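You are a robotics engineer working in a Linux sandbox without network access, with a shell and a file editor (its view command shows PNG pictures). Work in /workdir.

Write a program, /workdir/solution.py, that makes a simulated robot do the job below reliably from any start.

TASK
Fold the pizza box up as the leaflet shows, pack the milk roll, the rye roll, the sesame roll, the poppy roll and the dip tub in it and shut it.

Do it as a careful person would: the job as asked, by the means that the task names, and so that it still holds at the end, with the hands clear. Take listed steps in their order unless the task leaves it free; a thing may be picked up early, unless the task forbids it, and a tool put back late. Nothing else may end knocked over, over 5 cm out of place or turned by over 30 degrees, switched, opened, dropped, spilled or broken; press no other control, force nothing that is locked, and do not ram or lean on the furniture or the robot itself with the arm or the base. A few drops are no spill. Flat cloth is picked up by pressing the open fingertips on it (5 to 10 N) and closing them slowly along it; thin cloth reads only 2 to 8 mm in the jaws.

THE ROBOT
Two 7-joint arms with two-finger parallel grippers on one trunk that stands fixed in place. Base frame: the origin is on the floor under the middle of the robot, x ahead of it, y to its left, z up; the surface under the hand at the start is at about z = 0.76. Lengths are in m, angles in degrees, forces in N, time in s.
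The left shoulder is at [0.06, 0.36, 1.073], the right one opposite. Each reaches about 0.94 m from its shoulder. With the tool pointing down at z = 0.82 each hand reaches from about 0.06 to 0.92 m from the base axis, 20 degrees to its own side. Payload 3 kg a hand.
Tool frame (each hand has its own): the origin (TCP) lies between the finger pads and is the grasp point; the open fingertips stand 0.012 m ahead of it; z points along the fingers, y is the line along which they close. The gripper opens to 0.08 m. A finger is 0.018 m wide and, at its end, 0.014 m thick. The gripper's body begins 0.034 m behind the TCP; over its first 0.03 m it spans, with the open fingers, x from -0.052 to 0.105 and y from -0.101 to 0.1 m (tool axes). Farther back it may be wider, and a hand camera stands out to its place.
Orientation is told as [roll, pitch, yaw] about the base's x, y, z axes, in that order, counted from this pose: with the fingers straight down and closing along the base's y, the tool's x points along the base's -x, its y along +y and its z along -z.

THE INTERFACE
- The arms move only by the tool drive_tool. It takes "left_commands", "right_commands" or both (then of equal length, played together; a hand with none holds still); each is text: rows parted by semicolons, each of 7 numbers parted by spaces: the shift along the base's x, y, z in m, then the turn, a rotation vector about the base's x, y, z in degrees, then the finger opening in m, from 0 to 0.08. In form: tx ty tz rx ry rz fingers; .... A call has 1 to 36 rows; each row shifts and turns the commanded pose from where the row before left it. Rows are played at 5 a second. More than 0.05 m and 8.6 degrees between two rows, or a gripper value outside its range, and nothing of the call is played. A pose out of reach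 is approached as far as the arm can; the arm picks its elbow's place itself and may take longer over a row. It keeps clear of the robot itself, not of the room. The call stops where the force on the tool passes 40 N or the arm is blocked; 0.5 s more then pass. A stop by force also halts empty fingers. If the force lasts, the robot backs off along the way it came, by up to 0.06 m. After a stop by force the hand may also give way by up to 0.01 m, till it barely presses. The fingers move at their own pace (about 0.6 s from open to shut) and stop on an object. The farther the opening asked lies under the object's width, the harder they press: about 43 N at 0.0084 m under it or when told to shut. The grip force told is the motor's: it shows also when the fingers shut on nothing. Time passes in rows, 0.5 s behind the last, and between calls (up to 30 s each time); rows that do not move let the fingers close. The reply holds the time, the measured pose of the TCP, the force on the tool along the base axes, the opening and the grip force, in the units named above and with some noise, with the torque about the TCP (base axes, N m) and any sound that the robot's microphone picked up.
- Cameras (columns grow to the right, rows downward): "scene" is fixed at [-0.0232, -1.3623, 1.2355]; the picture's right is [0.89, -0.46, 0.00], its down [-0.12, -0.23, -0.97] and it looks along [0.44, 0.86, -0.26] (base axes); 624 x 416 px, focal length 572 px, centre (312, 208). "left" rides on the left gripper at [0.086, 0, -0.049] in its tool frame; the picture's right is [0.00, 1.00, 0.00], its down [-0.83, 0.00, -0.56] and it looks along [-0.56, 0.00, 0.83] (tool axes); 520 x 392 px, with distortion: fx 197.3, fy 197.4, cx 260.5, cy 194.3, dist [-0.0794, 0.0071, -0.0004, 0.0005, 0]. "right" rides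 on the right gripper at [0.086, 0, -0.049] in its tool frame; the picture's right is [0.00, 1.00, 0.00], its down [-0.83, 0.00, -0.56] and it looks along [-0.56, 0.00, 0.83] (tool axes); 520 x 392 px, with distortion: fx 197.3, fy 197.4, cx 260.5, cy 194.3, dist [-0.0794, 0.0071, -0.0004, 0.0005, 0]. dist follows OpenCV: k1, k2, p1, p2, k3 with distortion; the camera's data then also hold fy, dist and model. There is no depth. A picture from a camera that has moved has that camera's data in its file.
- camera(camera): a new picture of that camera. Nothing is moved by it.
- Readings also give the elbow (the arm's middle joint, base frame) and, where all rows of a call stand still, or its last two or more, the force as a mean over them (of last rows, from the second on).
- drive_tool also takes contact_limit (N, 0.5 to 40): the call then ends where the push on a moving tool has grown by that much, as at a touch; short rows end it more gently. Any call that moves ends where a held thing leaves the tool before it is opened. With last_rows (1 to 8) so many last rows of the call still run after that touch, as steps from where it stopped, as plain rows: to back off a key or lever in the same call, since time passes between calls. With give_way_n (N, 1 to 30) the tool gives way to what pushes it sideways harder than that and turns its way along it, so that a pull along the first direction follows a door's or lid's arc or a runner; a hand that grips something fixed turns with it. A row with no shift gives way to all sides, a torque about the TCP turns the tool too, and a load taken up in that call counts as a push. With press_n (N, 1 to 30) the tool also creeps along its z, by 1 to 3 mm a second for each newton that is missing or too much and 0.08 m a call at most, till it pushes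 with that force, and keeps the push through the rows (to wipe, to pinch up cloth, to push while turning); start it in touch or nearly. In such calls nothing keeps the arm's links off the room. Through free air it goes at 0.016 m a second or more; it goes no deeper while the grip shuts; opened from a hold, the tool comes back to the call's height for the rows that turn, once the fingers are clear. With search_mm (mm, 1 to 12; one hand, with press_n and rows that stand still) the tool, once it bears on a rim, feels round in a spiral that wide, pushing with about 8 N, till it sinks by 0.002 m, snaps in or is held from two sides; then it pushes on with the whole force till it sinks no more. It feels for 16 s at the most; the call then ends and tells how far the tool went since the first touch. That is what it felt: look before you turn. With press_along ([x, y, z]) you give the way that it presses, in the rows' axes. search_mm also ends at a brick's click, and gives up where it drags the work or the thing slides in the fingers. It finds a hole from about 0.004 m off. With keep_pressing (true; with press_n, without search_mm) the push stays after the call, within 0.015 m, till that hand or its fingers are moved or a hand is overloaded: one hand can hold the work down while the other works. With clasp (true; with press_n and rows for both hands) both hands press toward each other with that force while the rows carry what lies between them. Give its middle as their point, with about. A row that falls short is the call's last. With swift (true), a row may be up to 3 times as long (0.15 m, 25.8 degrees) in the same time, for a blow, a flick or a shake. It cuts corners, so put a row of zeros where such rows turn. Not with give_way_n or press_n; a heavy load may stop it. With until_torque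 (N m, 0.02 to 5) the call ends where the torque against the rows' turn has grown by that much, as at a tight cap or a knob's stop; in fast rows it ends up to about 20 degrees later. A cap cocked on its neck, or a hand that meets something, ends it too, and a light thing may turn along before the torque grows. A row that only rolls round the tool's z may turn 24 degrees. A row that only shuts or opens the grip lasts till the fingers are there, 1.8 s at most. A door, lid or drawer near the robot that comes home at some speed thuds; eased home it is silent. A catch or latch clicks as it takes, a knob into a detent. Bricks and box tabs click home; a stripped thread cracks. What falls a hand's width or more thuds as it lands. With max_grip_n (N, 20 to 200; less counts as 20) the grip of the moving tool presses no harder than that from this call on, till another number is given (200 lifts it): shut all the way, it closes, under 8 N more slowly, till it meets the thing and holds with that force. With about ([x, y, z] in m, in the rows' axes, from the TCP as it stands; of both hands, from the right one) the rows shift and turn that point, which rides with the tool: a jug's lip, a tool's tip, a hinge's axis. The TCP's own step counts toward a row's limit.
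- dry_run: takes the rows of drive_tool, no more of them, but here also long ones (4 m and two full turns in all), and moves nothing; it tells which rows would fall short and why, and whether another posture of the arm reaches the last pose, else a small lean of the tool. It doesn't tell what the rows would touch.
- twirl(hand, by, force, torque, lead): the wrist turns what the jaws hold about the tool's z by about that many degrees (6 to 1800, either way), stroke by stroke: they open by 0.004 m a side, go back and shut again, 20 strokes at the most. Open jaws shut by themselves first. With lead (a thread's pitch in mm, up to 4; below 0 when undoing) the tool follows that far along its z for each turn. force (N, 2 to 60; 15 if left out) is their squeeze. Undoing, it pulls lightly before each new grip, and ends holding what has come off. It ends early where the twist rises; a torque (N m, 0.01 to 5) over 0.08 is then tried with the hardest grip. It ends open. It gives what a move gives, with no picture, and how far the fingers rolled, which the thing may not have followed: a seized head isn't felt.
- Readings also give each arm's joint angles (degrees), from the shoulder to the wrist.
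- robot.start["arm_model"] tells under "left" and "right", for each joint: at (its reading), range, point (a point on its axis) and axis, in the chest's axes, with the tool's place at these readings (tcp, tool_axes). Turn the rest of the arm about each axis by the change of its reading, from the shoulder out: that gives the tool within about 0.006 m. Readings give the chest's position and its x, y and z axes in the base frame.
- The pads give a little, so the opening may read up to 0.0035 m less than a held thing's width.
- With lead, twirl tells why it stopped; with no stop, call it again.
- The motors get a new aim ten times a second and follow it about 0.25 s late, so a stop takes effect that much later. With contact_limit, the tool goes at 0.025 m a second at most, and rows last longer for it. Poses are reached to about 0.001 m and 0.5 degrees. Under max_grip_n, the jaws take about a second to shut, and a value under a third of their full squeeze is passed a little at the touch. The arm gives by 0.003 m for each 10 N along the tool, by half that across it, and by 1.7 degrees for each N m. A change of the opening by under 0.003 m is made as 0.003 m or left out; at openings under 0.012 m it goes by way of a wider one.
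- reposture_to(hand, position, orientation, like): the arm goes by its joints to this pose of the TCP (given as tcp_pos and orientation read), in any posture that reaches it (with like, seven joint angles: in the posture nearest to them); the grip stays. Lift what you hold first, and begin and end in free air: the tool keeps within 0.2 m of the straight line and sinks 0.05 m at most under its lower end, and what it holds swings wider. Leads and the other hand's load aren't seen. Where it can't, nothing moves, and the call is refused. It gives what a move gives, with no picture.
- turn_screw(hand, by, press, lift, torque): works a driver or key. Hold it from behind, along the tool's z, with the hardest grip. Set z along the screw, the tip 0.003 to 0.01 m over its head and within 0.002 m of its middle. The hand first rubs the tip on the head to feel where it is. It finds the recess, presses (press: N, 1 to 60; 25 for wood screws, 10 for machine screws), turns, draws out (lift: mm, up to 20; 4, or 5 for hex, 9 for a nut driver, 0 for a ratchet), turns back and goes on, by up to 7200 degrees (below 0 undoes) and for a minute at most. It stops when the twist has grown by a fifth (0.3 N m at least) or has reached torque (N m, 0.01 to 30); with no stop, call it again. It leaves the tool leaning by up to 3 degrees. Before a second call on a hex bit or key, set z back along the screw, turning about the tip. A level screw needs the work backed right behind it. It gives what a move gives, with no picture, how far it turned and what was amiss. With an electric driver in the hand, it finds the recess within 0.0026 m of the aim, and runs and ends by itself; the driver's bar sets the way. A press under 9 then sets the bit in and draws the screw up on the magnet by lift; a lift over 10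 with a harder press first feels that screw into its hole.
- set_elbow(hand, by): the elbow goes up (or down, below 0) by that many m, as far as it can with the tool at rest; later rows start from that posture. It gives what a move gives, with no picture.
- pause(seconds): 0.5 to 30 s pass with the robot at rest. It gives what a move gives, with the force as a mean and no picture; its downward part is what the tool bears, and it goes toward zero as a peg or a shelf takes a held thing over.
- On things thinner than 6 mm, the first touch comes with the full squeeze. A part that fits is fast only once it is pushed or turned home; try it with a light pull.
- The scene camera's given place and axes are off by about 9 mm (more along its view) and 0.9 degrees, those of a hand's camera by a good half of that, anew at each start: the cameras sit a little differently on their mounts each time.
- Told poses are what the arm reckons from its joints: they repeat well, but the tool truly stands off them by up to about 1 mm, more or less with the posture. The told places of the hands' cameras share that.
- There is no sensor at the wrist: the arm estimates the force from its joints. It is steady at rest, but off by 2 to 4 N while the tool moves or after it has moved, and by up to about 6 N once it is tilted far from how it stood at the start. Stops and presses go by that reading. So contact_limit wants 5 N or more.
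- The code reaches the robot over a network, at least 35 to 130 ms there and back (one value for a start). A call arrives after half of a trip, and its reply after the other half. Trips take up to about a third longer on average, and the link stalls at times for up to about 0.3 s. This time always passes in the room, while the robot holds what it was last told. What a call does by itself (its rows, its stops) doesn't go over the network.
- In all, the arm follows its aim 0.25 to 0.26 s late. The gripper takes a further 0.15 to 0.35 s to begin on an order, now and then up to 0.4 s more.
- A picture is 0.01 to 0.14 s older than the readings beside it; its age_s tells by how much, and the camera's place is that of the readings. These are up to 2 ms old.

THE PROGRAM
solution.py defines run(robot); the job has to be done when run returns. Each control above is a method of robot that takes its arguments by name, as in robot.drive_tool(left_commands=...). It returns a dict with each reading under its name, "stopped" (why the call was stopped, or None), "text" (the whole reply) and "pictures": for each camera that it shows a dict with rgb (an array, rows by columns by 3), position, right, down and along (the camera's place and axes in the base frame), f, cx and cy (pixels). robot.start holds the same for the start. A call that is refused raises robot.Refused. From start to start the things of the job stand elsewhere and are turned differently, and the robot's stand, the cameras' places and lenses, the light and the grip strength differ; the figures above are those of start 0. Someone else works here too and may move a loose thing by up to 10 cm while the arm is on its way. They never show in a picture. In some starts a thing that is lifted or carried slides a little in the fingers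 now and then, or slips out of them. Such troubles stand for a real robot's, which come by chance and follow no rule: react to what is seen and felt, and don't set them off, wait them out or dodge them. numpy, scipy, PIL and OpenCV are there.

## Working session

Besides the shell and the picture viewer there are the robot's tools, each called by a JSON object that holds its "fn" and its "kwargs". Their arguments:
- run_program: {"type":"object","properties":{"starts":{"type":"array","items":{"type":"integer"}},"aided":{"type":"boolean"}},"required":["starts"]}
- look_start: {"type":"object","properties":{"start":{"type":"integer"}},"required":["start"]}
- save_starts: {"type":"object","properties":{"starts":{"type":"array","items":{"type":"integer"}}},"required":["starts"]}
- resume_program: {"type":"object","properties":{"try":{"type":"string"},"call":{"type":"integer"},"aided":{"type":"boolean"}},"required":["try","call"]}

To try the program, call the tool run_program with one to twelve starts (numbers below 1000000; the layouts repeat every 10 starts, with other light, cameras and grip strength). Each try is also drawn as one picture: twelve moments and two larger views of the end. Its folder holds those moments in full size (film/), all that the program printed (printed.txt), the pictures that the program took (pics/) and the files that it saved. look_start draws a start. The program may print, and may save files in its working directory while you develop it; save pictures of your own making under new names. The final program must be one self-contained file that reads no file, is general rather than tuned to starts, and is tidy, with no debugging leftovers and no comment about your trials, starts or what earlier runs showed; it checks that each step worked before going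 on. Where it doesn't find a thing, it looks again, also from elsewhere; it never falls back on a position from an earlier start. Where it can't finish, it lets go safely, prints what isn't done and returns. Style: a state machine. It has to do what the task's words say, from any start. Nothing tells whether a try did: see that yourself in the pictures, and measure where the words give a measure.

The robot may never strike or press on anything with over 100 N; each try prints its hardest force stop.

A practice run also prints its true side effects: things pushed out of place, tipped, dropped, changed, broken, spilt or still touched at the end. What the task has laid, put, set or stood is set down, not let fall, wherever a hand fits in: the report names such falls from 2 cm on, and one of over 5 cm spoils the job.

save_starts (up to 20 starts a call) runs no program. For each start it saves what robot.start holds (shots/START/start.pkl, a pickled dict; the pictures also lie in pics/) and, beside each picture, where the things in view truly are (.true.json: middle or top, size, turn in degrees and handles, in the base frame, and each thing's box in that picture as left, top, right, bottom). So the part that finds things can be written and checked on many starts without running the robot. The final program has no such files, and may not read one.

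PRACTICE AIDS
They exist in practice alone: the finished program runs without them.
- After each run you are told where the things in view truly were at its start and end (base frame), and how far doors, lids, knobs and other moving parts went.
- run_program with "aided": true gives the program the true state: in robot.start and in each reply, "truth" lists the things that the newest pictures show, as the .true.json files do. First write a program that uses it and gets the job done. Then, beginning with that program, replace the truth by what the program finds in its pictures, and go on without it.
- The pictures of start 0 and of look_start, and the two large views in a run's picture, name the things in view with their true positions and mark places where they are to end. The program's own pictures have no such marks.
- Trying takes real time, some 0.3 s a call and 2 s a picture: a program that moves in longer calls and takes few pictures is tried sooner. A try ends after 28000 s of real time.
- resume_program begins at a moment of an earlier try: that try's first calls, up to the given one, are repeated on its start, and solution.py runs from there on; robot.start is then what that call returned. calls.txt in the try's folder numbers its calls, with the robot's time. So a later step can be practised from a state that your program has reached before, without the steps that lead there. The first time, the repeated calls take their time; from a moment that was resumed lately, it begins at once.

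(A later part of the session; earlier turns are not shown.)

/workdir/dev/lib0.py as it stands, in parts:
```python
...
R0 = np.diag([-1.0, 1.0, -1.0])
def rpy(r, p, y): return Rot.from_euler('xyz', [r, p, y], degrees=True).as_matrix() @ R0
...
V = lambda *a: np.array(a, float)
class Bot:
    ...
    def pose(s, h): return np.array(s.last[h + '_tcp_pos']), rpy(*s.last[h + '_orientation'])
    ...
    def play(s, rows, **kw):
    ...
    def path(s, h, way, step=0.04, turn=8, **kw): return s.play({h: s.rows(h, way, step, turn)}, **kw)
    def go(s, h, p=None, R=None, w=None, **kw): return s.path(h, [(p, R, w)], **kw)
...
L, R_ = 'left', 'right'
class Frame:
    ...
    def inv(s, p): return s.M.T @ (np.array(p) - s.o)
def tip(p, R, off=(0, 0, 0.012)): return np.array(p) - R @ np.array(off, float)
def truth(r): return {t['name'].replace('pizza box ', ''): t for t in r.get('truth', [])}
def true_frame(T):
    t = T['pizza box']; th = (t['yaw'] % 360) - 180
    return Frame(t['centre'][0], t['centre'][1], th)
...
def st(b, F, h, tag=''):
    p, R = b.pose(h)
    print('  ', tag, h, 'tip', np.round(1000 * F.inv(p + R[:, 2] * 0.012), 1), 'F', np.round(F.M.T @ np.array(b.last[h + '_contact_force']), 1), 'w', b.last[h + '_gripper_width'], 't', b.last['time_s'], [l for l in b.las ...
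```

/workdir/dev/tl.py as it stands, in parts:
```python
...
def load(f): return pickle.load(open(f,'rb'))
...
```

View /workdir/tmp/a.png

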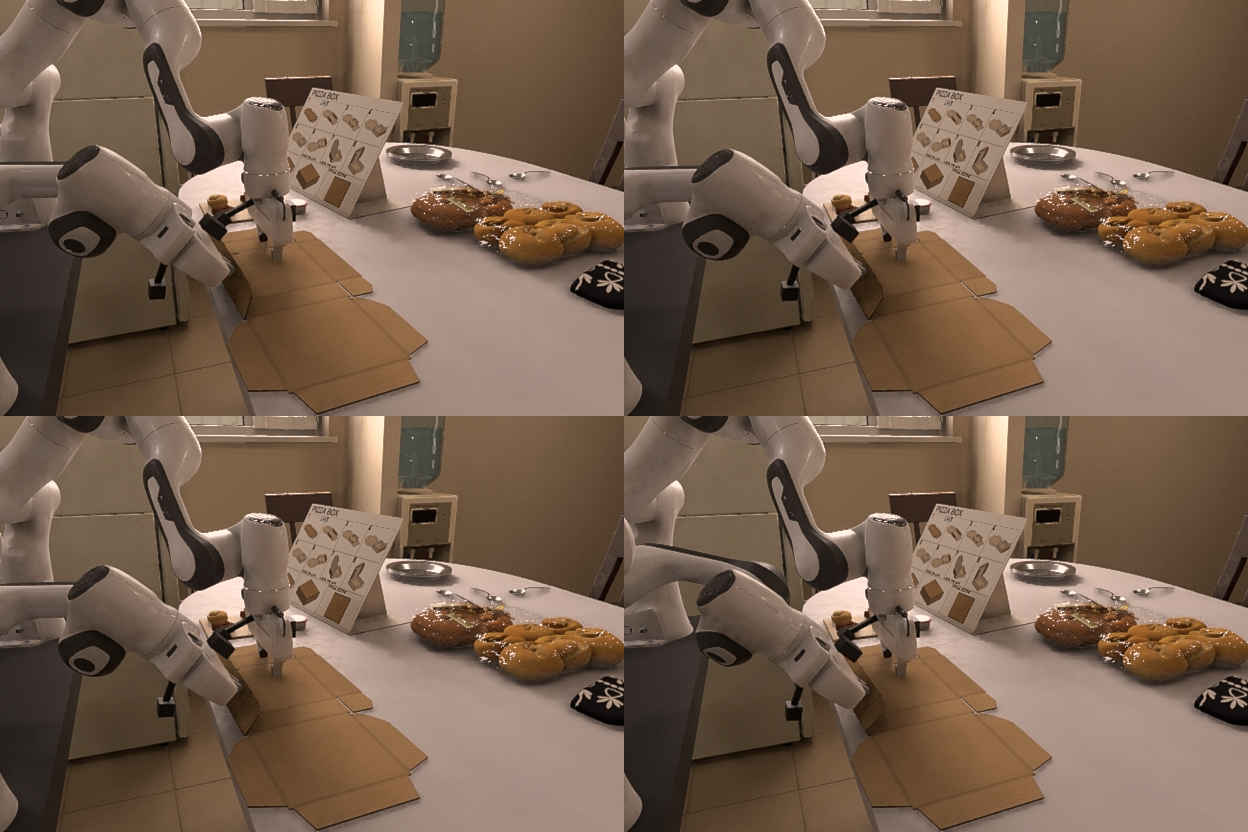

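```bash
cd /workdir; cat > dev/e7.py <<'E'

def run(robot):
    b = Bot(robot)
    b.last = robot.pause(seconds=0.5)
    b.cmd = {h: b.pose(h) for h in b.cmd}
    F = Frame(0.515, -0.161, 3)
    RL = F.R(0)
    b.path(L, [(tip(F.p(0.03, 0.085, 0.02), RL), RL, None), (tip(F.p(0.11, 0.1, 0.02), RL), RL, None)])
    b.path(L, [(tip(F.p(0.11, 0.1, -0.008), RL), RL, None)], step=0.003); st(b, F, L)
    RR = F.R(0, lx=-35); Y = -0.06
    S = {}
    def rep(tag):
        T = truth(robot.camera(camera='scene')); s = T['right side']
        S['F'] = Frame(s['pivot'][0], s['pivot'][1], (T['pizza box']['yaw'] % 360) - 180); S['a'] = s['now']
        p, R = b.pose(R_)
        print(tag, 'err', np.round(1000 * (p - b.cmd[R_][0]), 1), 'F', np.round(F.M.T @ np.array(b.last['right_contact_force']), 1), s['now'], np.round(1000 * F.inv(s['pivot']), 0), T['pizza box']['yaw'], T['pizza box']['tilt'], {k: t['now'] for k, t in T.items() if 'now' in t and abs(t['now']) > 0.6})
    def arc(a, r=0.045, gap=0.0):
        c, s = np.cos(np.radians(a)), np.sin(np.radians(a))
        p = S['F'].p(-r * c - (0.0015 + gap) * s, Y, 0.0015 + r * s - (0.0015 + gap) * c)
        if a < 145: return (tip(p, RR, (-0.009, 0, 0.012)), RR, None)
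        r -= 0.018
        p = S['F'].p(-r * c - (0.0015 + gap) * s, Y, 0.0015 + r * s - (0.0015 + gap) * c)
        return (tip(p, RR, (0.009, 0, 0.012)), RR, None)
    rep('start')
    b.path(R_, [arc(a) for a in np.linspace(55, 120, 10)]); rep(120)
    for top in range(125, 175, 5):
        b.path(R_, [arc(top)]); rep(top)
        if b.last['stopped'] or np.linalg.norm(b.last['right_contact_force']) > 28: break
    b.path(R_, [arc(a) for a in np.linspace(top, 55, 12)]); rep('rel')
    for k in range(3):
        b.path(R_, [arc(a) for a in np.linspace(55, top - 5, 12)]); rep('again')
        robot.pause(seconds=10 * k + 0.5)
        b.path(R_, [arc(a) for a in np.linspace(top - 5, 55, 12)]); rep('rel')
E
cat dev/lib0.py dev/e7.py > solution.py
```

```text
(no output)
```

{"fn": "resume_program", "kwargs": {"try": "017_start7", "call": 86, "aided": true}}

```text
refused: call: 1 to 75 in that try
```

{"fn": "resume_program", "kwargs": {"try": "017_start7", "call": 75, "aided": true}}

```text
start 7: the program ran to its end; ended at 201 s after 33 calls; force stops 2, the hardest at 42 N; side effects: roll box inner is still touched; picture: runs/018_start7/film.png
truly, at the start (base frame, m): pizza box middle [0.586, -0.151, 0.761], turned -171.0 degrees; milk roll middle [0.487, 0.222, 0.782], turned -90.0 degrees; pizza box inside top [0.586, -0.153, 0.763], turned -171.0 degrees; rye roll middle [0.487, 0.138, 0.781], turned -65.0 degrees; sesame roll middle [0.573, 0.222, 0.781], turned -40.0 degrees; poppy roll middle [0.573, 0.138, 0.781], turned -15.0 degrees; dip tub middle [0.667, 0.129, 0.773], turned -85.0 degrees; pizza box right side middle [0.47, -0.171, 0.761], turned to 0.0 degrees (shut 90.0, open 0.0); pizza box right back ear middle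 [0.49, -0.291, 0.761], turned to 0.0 degrees (shut 90.0, open 0.0); pizza box back wall middle [0.606, -0.273, 0.761], turned to -0.0 degrees (shut 90.0, open 0.0); bread board middle [0.53, 0.18, 0.764], turned -90.0 degrees; pizza box right front ear middle [0.45, -0.05, 0.761], turned to -0.0 degrees (shut 90.0, open 0.0); pizza box front wall middle [0.566, -0.03, 0.761], turned to -0.0 degrees (shut 90.0, open 0.0); pizza box left side middle [0.703, -0.132, 0.761], turned to 0.0 degrees (shut 90.0, open 0.0); pizza box wall top middle [0.561, 0.0, 0.761], turned to -0.0 degrees (shut 90.0, open 0.0); pizza box left back ear middle [0.723, -0.253, 0.761], turned to 0.0 degrees (shut 90.0, open 0.0)
truly, at the end (base frame, m): pizza box middle [0.665, -0.158, 0.762], turned -163.0 degrees; pizza box inside top [0.665, -0.159, 0.763], turned -163.0 degrees; sesame roll middle [0.573, 0.222, 0.781], turned -40.0 degrees; poppy roll middle [0.573, 0.138, 0.781], turned -15.0 degrees; dip tub middle [0.667, 0.129, 0.773], turned -85.0 degrees; pizza box front wall middle [0.628, -0.04, 0.762], turned to -0.0 degrees (shut 90.0, open 0.0); pizza box wall top middle [0.619, -0.012, 0.762], turned to -0.0 degrees (shut 90.0, open 0.0); pizza box inner wall middle [0.61, 0.017, 0.762], turned to 0.1 degrees (shut 90.0, open 0.0); pizza box right front ear middle [0.534, -0.07, 0.787], turned to -0.6 degrees (shut 90.0, open 0.0); pizza box right side middle [0.571, -0.187, 0.787], turned to 74.6 degrees (shut 90.0, open 0.0); pizza box right back ear middle [0.607, -0.304, 0.787], turned to -0.5 degrees (shut 90.0, open 0.0); pizza box left front ear middle [0.741, -0.005, 0.762], turned to -0.0 degrees (shut 90.0, open 0.0); pizza box left side middle [0.777, -0.122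, 0.762], turned to 0.0 degrees (shut 90.0, open 0.0); pizza box back wall middle [0.702, -0.275, 0.761], turned to 0.0 degrees (shut 90.0, open 0.0); pizza box right lid wing middle [0.635, -0.424, 0.762], turned to 0.0 degrees (shut 90.0, open 0.0); bread board middle [0.53, 0.18, 0.764], turned -90.0 degrees
truly, parts that move: pizza box right side turns from 90 (shut) to 0 (open) degrees: 0 at the start, 0 to 140.3 on the way, 74.6 at the end; pizza box right back ear turns from 90 (shut) to 0 (open) degrees: 0 at the start, -9.8 to 0 on the way, -0.5 at the end; pizza box back wall turns from 90 (shut) to 0 (open) degrees: -0 at the start, -0 to 0.1 on the way, 0 at the end; pizza box right front ear turns from 90 (shut) to 0 (open) degrees: -0 at the start, -9.8 to -0 on the way, -0.6 at the end; pizza box front wall turns from 90 (shut) to 0 (open) degrees: -0 at the start, -0.1 to -0 on the way, -0 at the end; pizza box left side turns from 90 (shut) to 0 (open) degrees: 0 at the start, 0 to 0 on the way, 0 at the end; pizza box wall top turns from 90 (shut) to 0 (open) degrees: -0 at the start, -0 to 0.3 on the way, -0 at the end; pizza box left back ear turns from 90 (shut) to 0 (open) degrees: 0 at the start, 0 to 0 on the way, 0 at the end
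STOPPED stopped in row 10 (left hand): the force on the tool passed its limit at 42 N (the readings are from after the
    left tip [108.9 100.6   3.3] F [-1.7  2.   6.2] w 0.0799 t 141.5 []
start err [ 0.3 -0.1 -0.1] F [0.1 1.5 0.3] 74.2 [-90.  -1.   2.] -177.0 0 {'right side': 74.2}
120 err [-0.4  0.2 -0.3] F [-3.4  0.6  1.3] 110.9 [-85.  -9.   1.] -174.0 0 {'right side': 110.9}
125 err [-0.2  0.2 -0.1] F [-3.2  1.5 -0.3] 116.1 [-78. -16.   2.] -172.0 0 {'right side': 116.1}
130 err [-0.8 -0.7  0.4] F [-3.4  0.8  1.1] 118.2 [-68. -23.   1.] -169.0 0 {'right side': 118.2}
135 err [-0.3 -0.6  0.1] F [-5.   0.8  0. ] 125.5 [-59. -30.   1.] -167.0 0 {'right side': 125.5}
140 err [-1.   0.3 -0. ] F [-3.2  2.5  1.3] 131.9 [-50. -35.   1.] -165.0 0 {'right side': 131.9}
STOPPED stopped in row 1 (left hand): the force on the tool passed its limit at 40 N (the readings are from after the 
145 err [0. 0. 0.] F [0.7 0.6 3.9] 126.7 [-38. -41.   1.] -164.0 0 {'right side': 126.7}
rel err [-0.3  0.2 -1.4] F [1.3 1.5 0.6] 74.6 [ -7. -43.   2.] -163.0 0 {'right side': 74.6}
again err [-0.6  0.3 -0.9] F [-1.2  1.6  1.9] 76.5 [ 37. -31.   2.] -164.0 0 {'right side': 76.5}
rel err [37.6 11.  -6.7] F [-1.7  0.9 -0.7] 75.0 [ 61. -27.   2.] -162.0 0 {'right side': 75.0}
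again err [-45.4 -12.4  -0.8] F [-1.7  1.1 -0.8] 74.8 [ 61. -27.   2.] -162.0 0 {'right side': 74.8}
rel err [-44.6 -12.6  -1.1] F [1.6 1.5 0.2] 74.6 [ 61. -27.   2.] -163.0 0 {'right side': 74.6}
again err [-44.8 -11.8  -0.6] F [-0.7 -0.6  0.5] 74.6 [ 61. -27.   2.] -163.0 0 {'right side': 74.6}
rel err [-44.4 -12.3  -1. ] F [ 1.6  0.9 -0.2] 74.6 [ 61. -27.   2.] -163.0 0 {'right side': 74.6}
```

```bash
cd /workdir
cat >> dev/lib0.py <<'E'
def both(b, ways, step=0.04, turn=8, **kw):
    """ways: list of {hand: (p, R, w)}; the hands pass each waypoint together"""
    out = {h: [] for h in ways[0]}
    for way in ways:
        n = 1; d = {}
        for h, (q, Q, w) in way.items():
            p, R = b.cmd[h]
            q = p if q is None else np.array(q, float); Q = R if Q is None else Q
            if w is not None: b.w[h] = w
            rv = Rot.from_matrix(Q @ R.T).as_rotvec(degrees=True); d[h] = (q - p, rv)
            n = max(n, int(np.ceil(max(np.linalg.norm(q - p) / step, np.linalg.norm(rv) / turn))))
            b.cmd[h] = (q, Q)
        for h, (dp, rv) in d.items(): out[h] += [list(dp / n) + list(rv / n) + [b.w[h]]] * n
    return b.play(out, **kw)
def joints(b): print('  J', b.last['left_joint angles'], b.last['right_joint angles'])
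E
cat > dev/e8.py <<'E'

def run(robot):
    b = Bot(robot)
    F = true_frame(truth(robot.start)); Y = -0.01
    def pose(h, x, z, lean):
        s = -1 if h == L else 1
        R = F.R(0 if h == L else 180, lx=-s * lean)
        return (tip(F.p(s * x, Y, z), R, (-0.009, 0, 0.012)), R, 0.08)
    def W(x, z, lean=8): return {h: pose(h, x, z + dz[h], lean) for h in (L, R_)}
    def rep(tag):
        T = truth(robot.camera(camera='scene')); bx = T['pizza box']
        print(tag, 'FL', np.round(F.M.T @ np.array(b.last['left_contact_force']), 1), 'FR', np.round(F.M.T @ np.array(b.last['right_contact_force']), 1), np.round(1000 * F.inv(bx['centre'])), bx['yaw'], bx['tilt'], {k: t['now'] for k, t in T.items() if 'now' in t and abs(t['now']) > 0.6},
              'err', [np.round(1000 * F.M.T @ (b.pose(h)[0] - b.cmd[h][0]), 1) for h in (L, R_)])
    dz = {L: 0, R_: 0}
    b.go(R_, b.cmd[R_][0], rpy(0, 0, 90))
    both(b, [W(0.16, 0.15), W(0.157, 0.012)]); joints(b)
    for h in (L, R_):
        b.go(h, *pose(h, 0.157, -0.004, 8), contact_limit=6, step=0.002)
        p, R = b.pose(h); z = F.inv(p + R @ V(-0.009, 0, 0.012))[2]; print(h, 'touch', z, b.last[h + '_contact_force'])
        dz[h] = z
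    both(b, [W(0.157, 0.003)], step=0.002); both(b, [W(0.157, 0.0008)], step=0.002); rep('down')
    both(b, [W(0.1445, 0.0008)], step=0.002); rep('closed')
    both(b, [W(0.1430, 0.0008)], step=0.002); rep('squeezed')
    def arc(a, sq): return W(0.0915 + 0.053 * np.cos(np.radians(a)) - sq, 0.0008 + 0.053 * np.sin(np.radians(a)))
    for a in (4, 8, 12, 16, 20, 25, 30):
        both(b, [arc(a, 0.002)], step=0.002); rep(a)
    both(b, [arc(a, 0.0) for a in (25, 20, 15, 10)] + [W(0.15, 0.005), W(0.15, 0.0008)], step=0.004); rep('rel')
E
cat dev/lib0.py dev/e8.py > solution.py
```

```text
(no output)
```

{"fn": "run_program", "kwargs": {"starts": [6], "aided": true}}

```text
start 6: the program ran to its end; ended at 29 s after 27 calls; force stops 0; side effects: none; picture: runs/019_start6/film.png
truly, at the start (base frame, m): pizza box middle [0.552, -0.187, 0.761], turned 150.0 degrees; milk roll middle [0.435, 0.242, 0.782], turned -88.0 degrees; pizza box inside top [0.551, -0.189, 0.763], turned 150.0 degrees; rye roll middle [0.439, 0.158, 0.781], turned -63.0 degrees; sesame roll middle [0.521, 0.246, 0.781], turned -38.0 degrees; poppy roll middle [0.525, 0.162, 0.781], turned -13.0 degrees; dip tub middle [0.625, 0.14, 0.773], turned -90.0 degrees; pizza box leaflet middle [0.78, 0.26, 0.893], turned -75.0 degrees; bread board middle [0.48, 0.202, 0.764], turned -88.0 degrees; pizza box right side middle [0.449, -0.129, 0.761], turned to 0.0 degrees (shut 90.0, open 0.0); pizza box back wall middle [0.491, -0.295, 0.761], turned to -0.0 degrees (shut 90.0, open 0.0); pizza box front wall middle [0.613, -0.08, 0.761], turned to -0.0 degrees (shut 90.0, open 0.0); pizza box right back ear middle [0.389, -0.236, 0.761], turned to 0.0 degrees (shut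 90.0, open 0.0); pizza box left side middle [0.655, -0.246, 0.761], turned to 0.0 degrees (shut 90.0, open 0.0); pizza box right front ear middle [0.51, -0.023, 0.761], turned to -0.0 degrees (shut 90.0, open 0.0); pizza box wall top middle [0.628, -0.054, 0.761], turned to -0.0 degrees (shut 90.0, open 0.0)
truly, at the end (base frame, m): pizza box middle [0.555, -0.191, 0.762], turned 150.0 degrees; milk roll middle [0.435, 0.242, 0.782], turned -88.0 degrees; pizza box inside top [0.554, -0.192, 0.763], turned 150.0 degrees; rye roll middle [0.439, 0.158, 0.781], turned -63.0 degrees; sesame roll middle [0.521, 0.246, 0.781], turned -38.0 degrees; poppy roll middle [0.525, 0.162, 0.781], turned -13.0 degrees; dip tub middle [0.625, 0.14, 0.773], turned -90.0 degrees; pizza box left side middle [0.657, -0.25, 0.762], turned to -0.0 degrees (shut 90.0, open 0.0); pizza box right side middle [0.452, -0.132, 0.762], turned to -0.5 degrees (shut 90.0, open 0.0); pizza box left back ear middle [0.596, -0.356, 0.762], turned to 0.3 degrees (shut 90.0, open 0.0); pizza box right back ear middle [0.391, -0.238, 0.762], turned to 0.4 degrees (shut 90.0, open 0.0); pizza box left front ear middle [0.718, -0.143, 0.762], turned to 1.3 degrees (shut 90.0, open 0.0); pizza box right front ear middle [0.514, -0.026, 0.762], turned to -0.0 degrees (shut 90.0, open 0.0); pizza box back wall middle [0.493, -0.297, 0.762], turned to -0.1 degrees (shut 90.0, open 0.0); pizza box front wall middle [0.616, -0.084, 0.762], turned to 0.5 degrees (shut 90.0, open 0.0); pizza box wall top middle [0.631, -0.058, 0.762], turned to 0.0 degrees (shut 90.0, open 0.0)
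truly, parts that move: pizza box right side turns from 90 (shut) to 0 (open) degrees: 0 at the start, -0.5 to 5.9 on the way, -0.5 at the end; pizza box back wall turns from 90 (shut) to 0 (open) degrees: -0 at the start, -2.1 to -0 on the way, -0.1 at the end; pizza box front wall turns from 90 (shut) to 0 (open) degrees: -0 at the start, -0 to 0.5 on the way, 0.5 at the end; pizza box right back ear turns from 90 (shut) to 0 (open) degrees: 0 at the start, 0 to 0.4 on the way, 0.4 at the end; pizza box left side turns from 90 (shut) to 0 (open) degrees: 0 at the start, 0 to 5.5 on the way, -0 at the end; pizza box right front ear turns from 90 (shut) to 0 (open) degrees: -0 at the start, -0 to -0 on the way, -0 at the end; pizza box wall top turns from 90 (shut) to 0 (open) degrees: -0 at the start, -0 to -0 on the way, 0 at the end; pizza box left back ear turns from 90 (shut) to 0 (open) degrees: 0 at the start, 0 to 0.3 on the way, 0.3 at the end
  J [34.8, 37.4, 18.8, 111.9, -13.1, 40.6, 31.4] [12.5, 38.2, -4.6, 111.5, -5.6, 24.4, -135.9]
STOPPED stopped in row 9 (left hand): the force on the tool changed by as much as was asked; the commanded pose now li
left touch 0.00026422526646052713 [4.0, 0.5, 0.2]
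STOPPED stopped in row 9 (right hand): the force on the tool changed by as much as was asked; the commanded pose now l
right touch 0.0004642433656301126 [-0.1, -1.1, 3.4]
down FL [ 3.6  2.9 -0.4] FR [ 0.5 -0.4  2.3] [0. 0. 1.] 150.0 0 {} err [array([-0.5, -0.1,  0.3]), array([ 0.6, -0. ,  0.2])]
closed FL [-1.1  3.4 -0.5] FR [ 3.  -1.5  1.1] [0. 0. 2.] 150.0 0 {} err [array([ 0. , -0.2,  0.1]), array([ 0.4, -0.9, -0. ])]
squeezed FL [-3.2  2.7 -0.1] FR [ 5.4 -1.6  1. ] [0. 0. 2.] 150.0 0 {} err [array([-1.3,  0.1,  0. ]), array([ 1.7, -0.5,  0.1])]
4 FL [-4.3  3.4 -1.3] FR [ 5.8 -1.4  0.1] [0. 0. 4.] 150.0 0 {} err [array([-2. ,  0. , -1.7]), array([ 1.8, -1.3,  0.1])]
8 FL [-4.9  4.1 -1.3] FR [ 6.9 -1.3  0.6] [0. 0. 7.] 150.0 1 {'back wall': -1.0} err [array([-2.5, -0.1, -2.3]), array([ 2.4, -0.7, -0.3])]
12 FL [-6.3  2.3 -1.8] FR [ 7.2 -1.1 -0.4] [ 0.  0. 11.] 150.0 1 {'back wall': -1.5} err [array([-2.9,  0. , -1.5]), array([ 3.1, -1.4,  0.7])]
16 FL [-8.   2.1 -2.4] FR [10.8 -1.1 -1.1] [ 1. -1. 14.] 150.0 1 {'right side': 1.3, 'left side': 1.4, 'back wall': -1.8} err [array([-3.6,  0. , -2.1]), array([ 3.9, -1.7,  0.4])]
20 FL [-11.4   3.1  -1.8] FR [12.  -1.4 -1.8] [ 1. -1. 16.] 150.0 1 {'right side': 2.6, 'left side': 2.6, 'back wall': -2.1} err [array([-4.5,  0. , -2.6]), array([ 5.2, -1.5,  0.8])]
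25 FL [-12.9   3.7  -1.6] FR [16.7 -2.  -0.1] [ 1. -1. 18.] 150.0 1 {'right side': 5.9, 'left side': 5.5, 'back wall': -2.1} err [array([-6.1, -0.2, -3.7]), array([ 6.4, -1.9,  1.6])]
30 FL [ 3.3  2.  -1.1] FR [ 0.4 -0.6  2. ] [ 5. -2.  2.] 150.0 0 {'left front ear': 1.3} err [array([ 0.6,  0. , -0.2]), array([-0.5, -0.8,  0.1])]
rel FL [2.6 3.2 3.3] FR [1.  0.3 2.1] [ 5. -2.  2.] 150.0 0 {'left front ear': 1.3} err [array([ 0.6, -0.3, -0.2]), array([-0.4, -0.1, -0.4])]
```

```bash
cd /workdir; python3 - <<'E'
s=open('dev/e8.py').read()
i=s.index("    both(b, [W(0.157, 0.003)]")
s=s[:i]+'''    def arc(a, sq, lean, z0): return W(0.0915 + 0.053 * np.cos(np.radians(a)) - sq, z0 + 0.053 * np.sin(np.radians(a)), lean)
    for lean, z0 in ((4, 0.0003),):
        both(b, [W(0.157, 0.003, lean)], step=0.002); both(b, [W(0.157, z0, lean)], step=0.002); rep('down')
        both(b, [W(0.1445, z0, lean)], step=0.002); rep('closed')
        both(b, [arc(0, 0.004, lean, z0)], step=0.002); rep('sq4')
        both(b, [arc(0, 0.008, lean, z0)], step=0.002); rep('sq8')
        for a in (2, 4, 8, 12, 16, 20, 25, 30):
            both(b, [arc(a, 0.008, lean, z0)], step=0.002); rep(a)
        for x in (0.125, 0.12, 0.115, 0.11):
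            both(b, [W(x, 0.027, lean)], step=0.003); rep(x)
    both(b, [W(0.16, 0.02)], step=0.004); rep('rel')
'''
open('dev/e8.py','w').write(s)
E
cat dev/lib0.py dev/e8.py > solution.py
```

```text
(no output)
```

{"fn": "run_program", "kwargs": {"starts": [6], "aided": true}}

```text
start 6: the program ran to its end; ended at 36 s after 39 calls; force stops 0; side effects: none; picture: runs/020_start6/film.png
truly, at the start (base frame, m): pizza box middle [0.552, -0.187, 0.761], turned 150.0 degrees; milk roll middle [0.435, 0.242, 0.782], turned -88.0 degrees; pizza box inside top [0.551, -0.189, 0.763], turned 150.0 degrees; rye roll middle [0.439, 0.158, 0.781], turned -63.0 degrees; sesame roll middle [0.521, 0.246, 0.781], turned -38.0 degrees; poppy roll middle [0.525, 0.162, 0.781], turned -13.0 degrees; dip tub middle [0.625, 0.14, 0.773], turned -90.0 degrees; pizza box leaflet middle [0.78, 0.26, 0.893], turned -75.0 degrees; bread board middle [0.48, 0.202, 0.764], turned -88.0 degrees; pizza box right side middle [0.449, -0.129, 0.761], turned to 0.0 degrees (shut 90.0, open 0.0); pizza box back wall middle [0.491, -0.295, 0.761], turned to -0.0 degrees (shut 90.0, open 0.0); pizza box front wall middle [0.613, -0.08, 0.761], turned to -0.0 degrees (shut 90.0, open 0.0); pizza box right back ear middle [0.389, -0.236, 0.761], turned to 0.0 degrees (shut 90.0, open 0.0); pizza box left side middle [0.655, -0.246, 0.761], turned to 0.0 degrees (shut 90.0, open 0.0); pizza box right front ear middle [0.51, -0.023, 0.761], turned to -0.0 degrees (shut 90.0, open 0.0); pizza box wall top middle [0.628, -0.054, 0.761], turned to -0.0 degrees (shut 90.0, open 0.0)
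truly, at the end (base frame, m): pizza box middle [0.556, -0.191, 0.762], turned 150.0 degrees; milk roll middle [0.435, 0.242, 0.782], turned -88.0 degrees; pizza box inside top [0.555, -0.193, 0.763], turned 150.0 degrees; rye roll middle [0.439, 0.158, 0.781], turned -63.0 degrees; sesame roll middle [0.521, 0.246, 0.781], turned -38.0 degrees; poppy roll middle [0.525, 0.162, 0.781], turned -13.0 degrees; dip tub middle [0.625, 0.14, 0.773], turned -90.0 degrees; pizza box left side middle [0.658, -0.25, 0.762], turned to -0.2 degrees (shut 90.0, open 0.0); pizza box right side middle [0.453, -0.132, 0.762], turned to 0.4 degrees (shut 90.0, open 0.0); pizza box left back ear middle [0.597, -0.356, 0.762], turned to 0.2 degrees (shut 90.0, open 0.0); pizza box right back ear middle [0.393, -0.239, 0.762], turned to 0.1 degrees (shut 90.0, open 0.0); pizza box left front ear middle [0.719, -0.144, 0.762], turned to -0.0 degrees (shut 90.0, open 0.0); pizza box right front ear middle [0.515, -0.026, 0.762], turned to 0.1 degrees (shut 90.0, open 0.0); pizza box back wall middle [0.495, -0.298, 0.762], turned to -0.0 degrees (shut 90.0, open 0.0); pizza box front wall middle [0.617, -0.084, 0.762], turned to -0.0 degrees (shut 90.0, open 0.0); pizza box wall top middle [0.632, -0.058, 0.762], turned to 0.0 degrees (shut 90.0, open 0.0)
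truly, parts that move: pizza box right side turns from 90 (shut) to 0 (open) degrees: 0 at the start, 0 to 2.4 on the way, 0.4 at the end; pizza box back wall turns from 90 (shut) to 0 (open) degrees: -0 at the start, -0.1 to -0 on the way, -0 at the end; pizza box front wall turns from 90 (shut) to 0 (open) degrees: -0 at the start, -0 to -0 on the way, -0 at the end; pizza box right back ear turns from 90 (shut) to 0 (open) degrees: 0 at the start, 0 to 0.1 on the way, 0.1 at the end; pizza box left side turns from 90 (shut) to 0 (open) degrees: 0 at the start, -0.2 to 4.5 on the way, -0.2 at the end; pizza box right front ear turns from 90 (shut) to 0 (open) degrees: -0 at the start, -0 to 0.1 on the way, 0.1 at the end; pizza box wall top turns from 90 (shut) to 0 (open) degrees: -0 at the start, -0 to -0 on the way, 0 at the end; pizza box left back ear turns from 90 (shut) to 0 (open) degrees: 0 at the start, 0 to 0.2 on the way, 0.2 at the end
as was asked; the commanded pose now li
left touch 0.0002769036303875705 [4.2, 1.2, 1.1]
STOPPED stopped in row 9 (right hand): the force on the tool changed by as much as was asked; the commanded pose now l
right touch 0.00047695794107727174 [0.0, -0.7, 3.0]
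down FL [3.5 3.6 1.8] FR [ 0.5 -0.1  1. ] [0. 0. 1.] 150.0 0 {} err [array([ 0. , -0.2,  0.1]), array([-0.2,  0.1,  0. ])]
closed FL [-0.3  4.8 -0.3] FR [ 2.6 -0.8  1.7] [0. 0. 2.] 150.0 0 {} err [array([-0.5,  0.2,  0.1]), array([ 0.3, -0.1,  0.1])]
sq4 FL [-9.3  4.7  3.3] FR [12.2 -1.4  0.9] [ 1. -1.  2.] 150.0 0 {} err [array([-3.6, -0.1,  0. ]), array([ 4.1, -1.4,  1. ])]
sq8 FL [-20.3   6.    7.4] FR [19.2 -1.6  0.4] [ 1. -1.  2.] 150.0 0 {'left side': 1.9} err [array([-7. , -0.5,  0.1]), array([ 8.2, -2.2,  2.5])]
2 FL [-17.6   4.6   4.4] FR [19.7 -1.8  0. ] [ 1. -1.  2.] 150.0 0 {'left side': 3.2} err [array([-7. , -0.5, -1.7]), array([ 8.3, -2.2,  2. ])]
4 FL [-17.9   5.    1. ] FR [18.7 -1.4 -0.3] [-0. -1.  3.] 150.0 1 {'left side': 3.2} err [array([-7.6, -0.5, -3.6]), array([ 7.6, -2.1,  1.7])]
8 FL [-17.4   4.9   0.1] FR [19.1 -1.8 -0.2] [-0. -1.  4.] 150.0 1 {'right side': 2.4, 'left side': 4.5} err [array([-8.5, -0.7, -4.9]), array([ 7.5, -2.1,  1.5])]
12 FL [1.6 2.9 0.1] FR [-0.9 -1.6  0.4] [ 5. -1.  2.] 150.0 0 {} err [array([ 0.5, -0. ,  0.2]), array([-0.2,  0.2, -1. ])]
16 FL [ 2.9  1.9 -1.6] FR [ 0.2 -1.2  0.3] [ 5. -1.  2.] 150.0 0 {} err [array([-0.1, -0.2, -0.3]), array([-0.1,  0.7, -0.4])]
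20 FL [ 1.3 -0.1 -1.4] FR [ 1.   0.  -0.1] [ 5. -1.  2.] 150.0 0 {} err [array([ 0.1,  0.2, -0.7]), array([-0.5,  0.1,  0.2])]
25 FL [ 1.8  2.9 -3.2] FR [ 0.5  0.5 -0.4] [ 5. -1.  2.] 150.0 0 {} err [array([-0.2, -0.4,  0. ]), array([-0.3,  0.3, -0.4])]
30 FL [ 2.2  3.1 -0.9] FR [ 0.6 -0.1 -0.8] [ 5. -1.  2.] 150.0 0 {} err [array([-0. , -0.4,  0. ]), array([-0.8,  0.2,  0.1])]
0.125 FL [ 1.8  2.2 -1.6] FR [1.6 0.6 0.7] [ 5. -1.  2.] 150.0 0 {} err [array([-0. , -0.7,  0. ]), array([-0.3,  0.3, -0.3])]
0.12 FL [ 0.7  1.7 -0.4] FR [1.7 0.3 1.8] [ 5. -1.  2.] 150.0 0 {} err [array([ 0.3, -0.3,  0. ]), array([-0.5,  0.1, -0.1])]
0.115 FL [0.6 2.4 0.1] FR [0.7 0.4 1.7] [ 5. -1.  2.] 150.0 0 {} err [array([ 0.1, -0.2,  0.2]), array([-0.1, -0. , -0.4])]
0.11 FL [-0.2  1.6  0.5] FR [ 3.  -0.6  2.1] [ 5. -1.  2.] 150.0 0 {} err [array([-0.7,  0. , -0.6]), array([-0.1,  0.2, -0.4])]
rel FL [5.6 1.6 0.5] FR [-3.3 -0.2  1.6] [ 5. -1.  2.] 150.0 0 {} err [array([-0.6, -0.2, -0. ]), array([0.3, 0. , 0.1])]
```

```bash
cd /workdir
python3 - <<'E'
import pickle,numpy as np,json
s=pickle.load(open('shots/7/start.pkl','rb'))
print([k for k in s])
m=s['arm_model']
for h in m:
    print(h)
    print(json.dumps(m[h],default=lambda a:np.round(a,4).tolist())[:1800])
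E
```

```text
['stopped', 'text', 'time_s', 'left_tcp_pos', 'left_orientation', 'left_contact_force', 'left_ft_torque', 'left_gripper_width', 'left_finger_force', 'left_joint angles', 'left_elbow', 'right_tcp_pos', 'right_orientation', 'right_contact_force', 'right_ft_torque', 'right_gripper_width', 'right_finger_force', 'right_joint angles', 'right_elbow', 'chest position', 'chest axes', 'pictures', 'arm_model']
left
{"at": [9.63, -17.85, 8.94, 125.22, 2.88, 72.43, 17.25], "range": [[-164.0, 164.0], [-99.0, 99.0], [-164.0, 164.0], [6.0, 174.0], [-164.0, 164.0], [-33.0, 179.0], [-209.0, 119.0]], "point": [[0.06, 0.36, 0.0], [0.06, 0.36, 0.0], [-0.0355, 0.3762, 0.3008], [0.0388, 0.3506, 0.3258], [0.4109, 0.2305, 0.2885], [0.4109, 0.2305, 0.2885], [0.495, 0.2044, 0.1816]], "axis": [[0.0, 0.0, -1.0], [0.1672, 0.9859, 0.0], [0.3022, -0.0513, -0.9519], [0.311, 0.9492, 0.0476], [-0.9104, 0.2832, 0.3015], [0.2969, 0.9549, -0.0004], [-0.0003, 0.0005, 1.0]], "slides": [false, false, false, false, false, false, false], "tcp": [0.495, 0.2043, 0.0816], "tool_axes": [[-1.0, 0.0003, -0.0003], [0.0003, 1.0, -0.0005], [0.0003, -0.0005, -1.0]]}
right
{"at": [12.48, -12.4, 7.1, 123.6, 1.63, 68.73, 18.77], "range": [[-164.0, 164.0], [-99.0, 99.0], [-164.0, 164.0], [6.0, 174.0], [-164.0, 164.0], [-33.0, 179.0], [-209.0, 119.0]], "point": [[0.06, -0.36, 0.0], [0.06, -0.36, 0.0], [-0.0062, -0.3747, 0.3086], [0.0696, -0.3474, 0.3262], [0.4358, -0.22, 0.2636], [0.4358, -0.22, 0.2636], [0.5191, -0.1916, 0.1566]], "axis": [[0.0, 0.0, 1.0], [-0.2162, 0.9764, 0.0], [-0.2096, -0.0464, 0.9767], [-0.3324, 0.9428, -0.0266], [0.8819, 0.3008, -0.363], [-0.3228, 0.9465, 0.0], [-0.0002, -0.0001, -1.0]], "slides": [false, false, false, false, false, false, false], "tcp": [0.5191, -0.1916, 0.0566], "tool_axes":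 [[-1.0, -0.001, 0.0002], [-0.001, 1.0, -0.0001], [-0.0002, -0.0001, -1.0]]}
```

```bash
cd /workdir; cat > dev/kin.py <<'E'
"""Offline arm model: forward/inverse kinematics and a rough clearance measure."""
import numpy as np
from scipy.spatial.transform import Rotation as Rot
DH = [(0, .333, 0), (0, 0, -90), (0, .316, 90), (.0825, 0, 90), (-.0825, .384, -90), (0, 0, 90), (.088, 0, 90)]
LO = np.array([-164, -99, -164, 6, -164, -33, -209.]); HI = np.array([164, 99, 164, 174, 164, 179, 119.])
def frames(h, j):
    s = 1 if h == 'right' else -1
    q = np.radians([s * j[0], j[1], s * j[2], -j[3], s * j[4], 180 - j[5], s * j[6] + 45])
    T = np.eye(4); T[:3, 3] = (0.06, -0.36 * s, 0.74); out = []
    for (a, d, al), t in zip(DH, q):
        ca, sa = np.cos(np.radians(al)), np.sin(np.radians(al)); c, n = np.cos(t), np.sin(t)
        T = T @ np.array([[c, -n, 0, a], [n * ca, c * ca, -sa, -d * sa], [n * sa, c * sa, ca, d * ca], [0, 0, 0, 1]]); out.append(T)
    E = np.eye(4); E[:3, :3] = Rot.from_euler('z', 135, degrees=True).as_matrix(); E[2, 3] = 0.207
    out.append(T @ E); return out
def jac(h, Fs):
    s = 1 if h == 'right' else -1; sg = [s, 1, s, -1, s, -1, s]; p = Fs[7][:3, 3]
    return np.array([np.r_[np.cross(F[:3, 2], p - F[:3, 3]), F[:3, 2]] * g for F, g in zip(Fs[:7], sg)]).T
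HOME = np.array([10, -10, 5, 125, 2, 65, 15.])
def ik(h, p, R, j, it=60, bias=0.05):
    j = np.array(j, float)
    for k in range(it):
        Fs = frames(h, j); T = Fs[7]
        e = np.r_[p - T[:3, 3], Rot.from_matrix(R @ T[:3, :3].T).as_rotvec()]
        if np.linalg.norm(e) < 1e-4 and k > 5: break
        J = jac(h, Fs); Ji = J.T @ np.linalg.inv(J @ J.T + 1e-4 * np.eye(6))
        d = Ji @ e + (np.eye(7) - Ji @ J) @ (np.radians(HOME - j) * [1, 1, 1, 1, 1, 1, 0]) * bias * (k < 5)
        d *= min(1, 0.2 / max(1e-9, np.abs(d).max())); j = np.clip(j + np.degrees(d), LO, HI)
    return j, np.linalg.norm(e[:3]), np.degrees(np.linalg.norm(e[3:]))
def track(h, p, R, j):
    T = frames(h, j)[7]; p0, R0 = T[:3, 3], T[:3, :3]; rv = Rot.from_matrix(R @ R0.T).as_rotvec()
    n = int(max(np.linalg.norm(p - p0) / 0.03, np.linalg.norm(rv) / 0.12)) + 1
    for i in range(1, n + 1): j, a, b = ik(h, p0 + (p - p0) * i / n, Rot.from_rotvec(rv * i / n).as_matrix() @ R0, j, it=8 if i < n else 40)
    return j, a, b
def spheres(h, j, w=0.08):
    Fs = frames(h, j); P = [F[:3, 3] for F in Fs]; out = []
    def seg(a, b, r, n, nm):
        for t in np.linspace(0, 1, n): out.append((a + (b - a) * t, r, nm))
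    s = 1 if h == 'right' else -1
    seg(np.array([0.06, -0.36 * s, 0.78]), P[0], 0.075, 7, 'base'); seg(P[1] - Fs[1][:3, 2] * .06, P[1] + Fs[1][:3, 2] * .06, .06, 3, 'shoulder')
    seg(P[1], P[2], .06, 7, 'upper'); seg(P[3] - Fs[3][:3, 2] * .06, P[3] + Fs[3][:3, 2] * .06, .06, 3, 'elbow')
    a = P[4] - Fs[4][:3, 2] * .384
    seg(a, P[4] - Fs[4][:3, 2] * .22, .06, 4, 'fore'); seg(P[4] - Fs[4][:3, 2] * .2 + Fs[4][:3, 1] * .07, P[4] + Fs[4][:3, 1] * .08, .04, 5, 'fore2')
    seg(P[4] - Fs[4][:3, 1] * .01, P[4] + Fs[4][:3, 1] * .07, .058, 3, 'wrist'); seg(P[6] - Fs[6][:3, 2] * .05, P[6] + Fs[6][:3, 2] * .08, .047, 5, 'link7')
    T = Fs[7]; t = lambda *v: T[:3, 3] + T[:3, :3] @ np.array(v)
    for z in (-.058, -.08): seg(t(0, -.078, z), t(0, .078, z), .026, 7, 'hand')
    seg(t(.03, 0, -.1), t(.09, 0, -.062), .014, 4, 'stalk'); seg(t(.09, -.01, -.065), t(.09, .01, -.065), .022, 2, 'cam'); out.append((t(-.038, 0, -.08), .02, 'box'))
    for g in (-1, 1): seg(t(0, g * (w / 2 + .007), .003), t(0, g * (w / 2 + .012), -.03), .011, 3, 'finger')
    return np.array([o[0] for o in out]), np.array([o[1] for o in out]), [o[2] for o in out]
def gap(A, B):
    D = np.linalg.norm(A[0][:, None] - B[0][None], axis=2) - A[1][:, None] - B[1][None]
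    i, k = np.unravel_index(D.argmin(), D.shape); return D[i, k], A[2][i], B[2][k]
def selfgap(A):
    a = [i for i, n in enumerate(A[2]) if n in ('base', 'shoulder')]; b = [i for i, n in enumerate(A[2]) if n in ('fore2', 'wrist', 'link7', 'hand', 'stalk', 'cam', 'box')]
    sub = lambda I: (A[0][I], A[1][I], [A[2][i] for i in I]); return gap(sub(a), sub(b))
def check(tag, poses, J=None):
    """poses: {hand: [(p, R, w), ...]} tracked in turn from HOME"""
    S = {}; txt = tag; J = dict(J or {})
    for h, ps in poses.items():
        j = J.get(h, HOME)
        for p, R, w in ps: j, a, b = track(h, np.array(p), R, j)
        J[h] = j; S[h] = spheres(h, j, w)
        txt += ' | %s %s' % (h[0], np.round(j).astype(int).tolist()) + (' MISS %.0fmm %.0fdeg' % (a * 1000, b) if a > .001 or b > .5 else '')
        g = selfgap(S[h])
        if g[0] < .05: txt += ' SELF %.0f %s %s' % (g[0] * 1000, g[1], g[2])
    if len(S) == 2: g = gap(S['left'], S['right']); txt += ' | gap %.0f %s %s' % (g[0] * 1000, g[1], g[2])
    print(txt); return J
E
cat > tmp/k0.py <<'E'
import sys; sys.path.insert(0,'dev')
from kin import *; from lib0 import *
import pickle
s=pickle.load(open('shots/7/start.pkl','rb'))
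for h in ('left','right'):
    T=frames(h,s['arm_model'][h]['at'])[7]; print(np.round(T,3), s[h+'_tcp_pos'])
F=Frame(0.552,-0.187,-30)
def pose(h,x,z,lean):
    s=-1 if h==L else 1; R=F.R(0 if h==L else 180,lx=-s*lean); return (tip(F.p(s*x,-0.01,z),R,(-0.009,0,0.012)),R,0.08)
check('sq',{L:[pose(L,.157,.012,8)],R_:[(V(.55,-.3,1.05),rpy(0,0,90),.08),pose(R_,.157,.012,8)]})
print('real [34.8, 37.4, 18.8, 111.9, -13.1, 40.6, 31.4] [12.5, 38.2, -4.6, 111.5, -5.6, 24.4, -135.9]')
F=Frame(0.514,-0.16,3); RL=F.R(0); RR=F.R(0,lx=-45)
for a in (90,110,130,150):
    c,n=np.cos(np.radians(a)),np.sin(np.radians(a))
    check(str(a),{L:[(tip(F.p(0.03,0.085,0.003),RL),RL,.08)],R_:[(tip(F.p(-.0915-.045*c,-.05,.045*n),RR,(-.009 if a<135 else .009,0,.012)),RR,0)]})
E
python3 tmp/k0.py
```

```text
[[-1.     0.     0.     0.495]
 [ 0.     1.    -0.     0.204]
 [-0.    -0.    -1.     1.155]
 [ 0.     0.     0.     1.   ]] [0.4949, 0.2042, 1.1546]
[[-1.00e+00 -1.00e-03 -0.00e+00  5.19e-01]
 [-1.00e-03  1.00e+00 -0.00e+00 -1.92e-01]
 [ 0.00e+00 -0.00e+00 -1.00e+00  1.13e+00]
 [ 0.00e+00  0.00e+00  0.00e+00  1.00e+00]] [0.5193, -0.1915, 1.1296]
sq | l [37, 37, 16, 112, -11, 40, 30] | r [8, 38, 0, 111, -12, 25, -132] | gap 34 link7 fore2
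real [34.8, 37.4, 18.8, 111.9, -13.1, 40.6, 31.4] [12.5, 38.2, -4.6, 111.5, -5.6, 24.4, -135.9]
90 | l [33, 43, 9, 103, -11, 35, 52] | r [-83, -54, 126, 172, -2, -33, 66] MISS 87mm 22deg SELF 15 base wrist | gap 92 elbow fore
110 | l [33, 43, 9, 103, -11, 35, 52] | r [-86, -55, 126, 170, -3, -33, 64] MISS 85mm 22deg SELF 29 base wrist | gap 84 cam hand
130 | l [33, 43, 9, 103, -11, 35, 52] | r [-66, 55, 68, 160, -151, 60, 119] | gap 27 cam hand
150 | l [33, 43, 9, 103, -11, 35, 52] | r [-64, 54, 67, 156, -150, 58, 119] | gap 11 cam hand
```

```bash
cd /workdir; cat >> dev/kin.py <<'E'
def best(h, p, R, w=0.0, other=None, n=40, seed=0, top=2):
    rng = np.random.default_rng(seed); res = []
    for k in range(n):
        j0 = HOME + rng.normal(size=7) * [50, 40, 60, 30, 70, 40, 70]
        j, a, b = ik(h, np.array(p), R, np.clip(j0, LO, HI), it=80, bias=0)
        if a > .0005 or b > .3: continue
        S = spheres(h, j, w); m = np.min(np.minimum(j - LO, HI - j)); g = selfgap(S)[0]
        if other is not None: g = min(g, gap(S, other)[0])
        arm = [i for i, nm in enumerate(S[2]) if nm in ('elbow', 'fore', 'fore2', 'wrist')]
        low = np.min(S[0][arm, 2] - S[1][arm]) - 0.76
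        res.append((min(m, 25) + min(g, .06) * 500 + min(low, .08) * 300 - 0.03 * np.abs(j - HOME)[:6].sum(), np.round(j).astype(int).tolist(), int(m), int(g * 1000), int(low * 1000)))
    return sorted(res, reverse=True)[:top]
E
cat > tmp/k1.py <<'E'
import sys; sys.path.insert(0,'dev')
from kin import *; from lib0 import *
for edge in (.35,.5):
  for yc in (-.15,-.3):
    F=Frame(edge+.07,yc,0)
    print('edge',edge,yc)
    for lean in (30,45):
      for yaw in (0,-180):
        R=F.R(yaw,lx=-lean); print(' near L',lean,yaw,best(L,tip(F.p(-.135,.06,-.01),R),R,top=1))
      R=F.R(0,lx=lean); print(' far R',lean,best(R_,tip(F.p(.135,-.06,.01),R),R,top=1))
E
python3 tmp/k1.py
```

```text
edge 0.35 -0.15
 near L 30 0 [(np.float64(69.71238888079017), [-59, -44, 134, 139, 0, 4, 86], 29, 219, 113)]
 near L 30 -180 [(np.float64(72.56859613053781), [50, 30, 17, 131, -84, 35, -39], 42, 289, 152)]
 far R 30 [(np.float64(76.86051743035047), [11, 38, 4, 107, 5, 64, 11], 60, 338, 183)]
 near L 45 0 [(np.float64(68.5546566682511), [-40, -62, 127, 139, 16, 5, 87], 32, 200, 76)]
 near L 45 -180 [(np.float64(72.49840819100724), [45, 35, 28, 131, -97, 56, -26], 42, 287, 139)]
 far R 45 [(np.float64(75.45513378501931), [8, 48, 6, 91, 5, 85, 11], 50, 372, 166)]
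edge 0.35 -0.3
 near L 30 0 [(np.float64(70.06122639480131), [119, 58, -44, 109, 16, 23, 76], 40, 293, 105)]
 near L 30 -180 [(np.float64(72.29764620627208), [65, 44, 9, 105, -63, 40, -56], 55, 391, 142)]
 far R 30 [(np.float64(76.68168196756137), [1, 36, -2, 112, 1, 63, -1], 62, 323, 185)]
 near L 45 0 [(np.float64(69.8989472499458), [-52, -67, 128, 109, 5, 23, 93], 25, 303, 83)]
 near L 45 -180 [(np.float64(72.0083496049323), [72, 46, 7, 103, -75, 51, -42], 53, 399, 127)]
 far R 45 [(np.float64(75.40331683389631), [1, 46, -1, 96, 1, 84, 0], 53, 358, 168)]
edge 0.5 -0.15
 near L 30 0 [(np.float64(71.21618687986279), [96, 47, -39, 127, -5, 2, 74], 34, 268, 104)]
 near L 30 -180 [(np.float64(72.5622067954881), [27, 39, 25, 119, -90, 36, -53], 55, 348, 143)]
 far R 30 [(np.float64(73.90241665106926), [9, 65, 4, 56, 2, 88, 11], 33, 413, 183)]
 near L 45 0 [(np.float64(67.92014044905144), [-67, -62, 126, 129, -11, -4, 95], 24, 266, 85)]
 near L 45 -180 [(np.float64(72.38874529500781), [37, 39, 20, 120, -104, 46, -36], 53, 339, 132)]
 far R 45 []
edge 0.5 -0.3
 near L 30 0 [(np.float64(71.29179846880744), [79, 52, -20, 96, -29, 24, 93], 25, 386, 119)]
 near L 30 -180 [(np.float64(72.10557660868318), [57, 50, 5, 93, -59, 35, -72], 48, 411, 130)]
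 far R 30 [(np.float64(73.75201064717187), [5, 61, -8, 64, 7, 85, -3], 37, 410, 183)]
 near L 45 0 [(np.float64(68.15556134323322), [-74, -68, 132, 99, -4, 17, 89], 30, 340, 78)]
 near L 45 -180 [(np.float64(71.5573260888743), [57, 52, 9, 93, -82, 46, -52], 47, 419, 119)]
 far R 45 []
```

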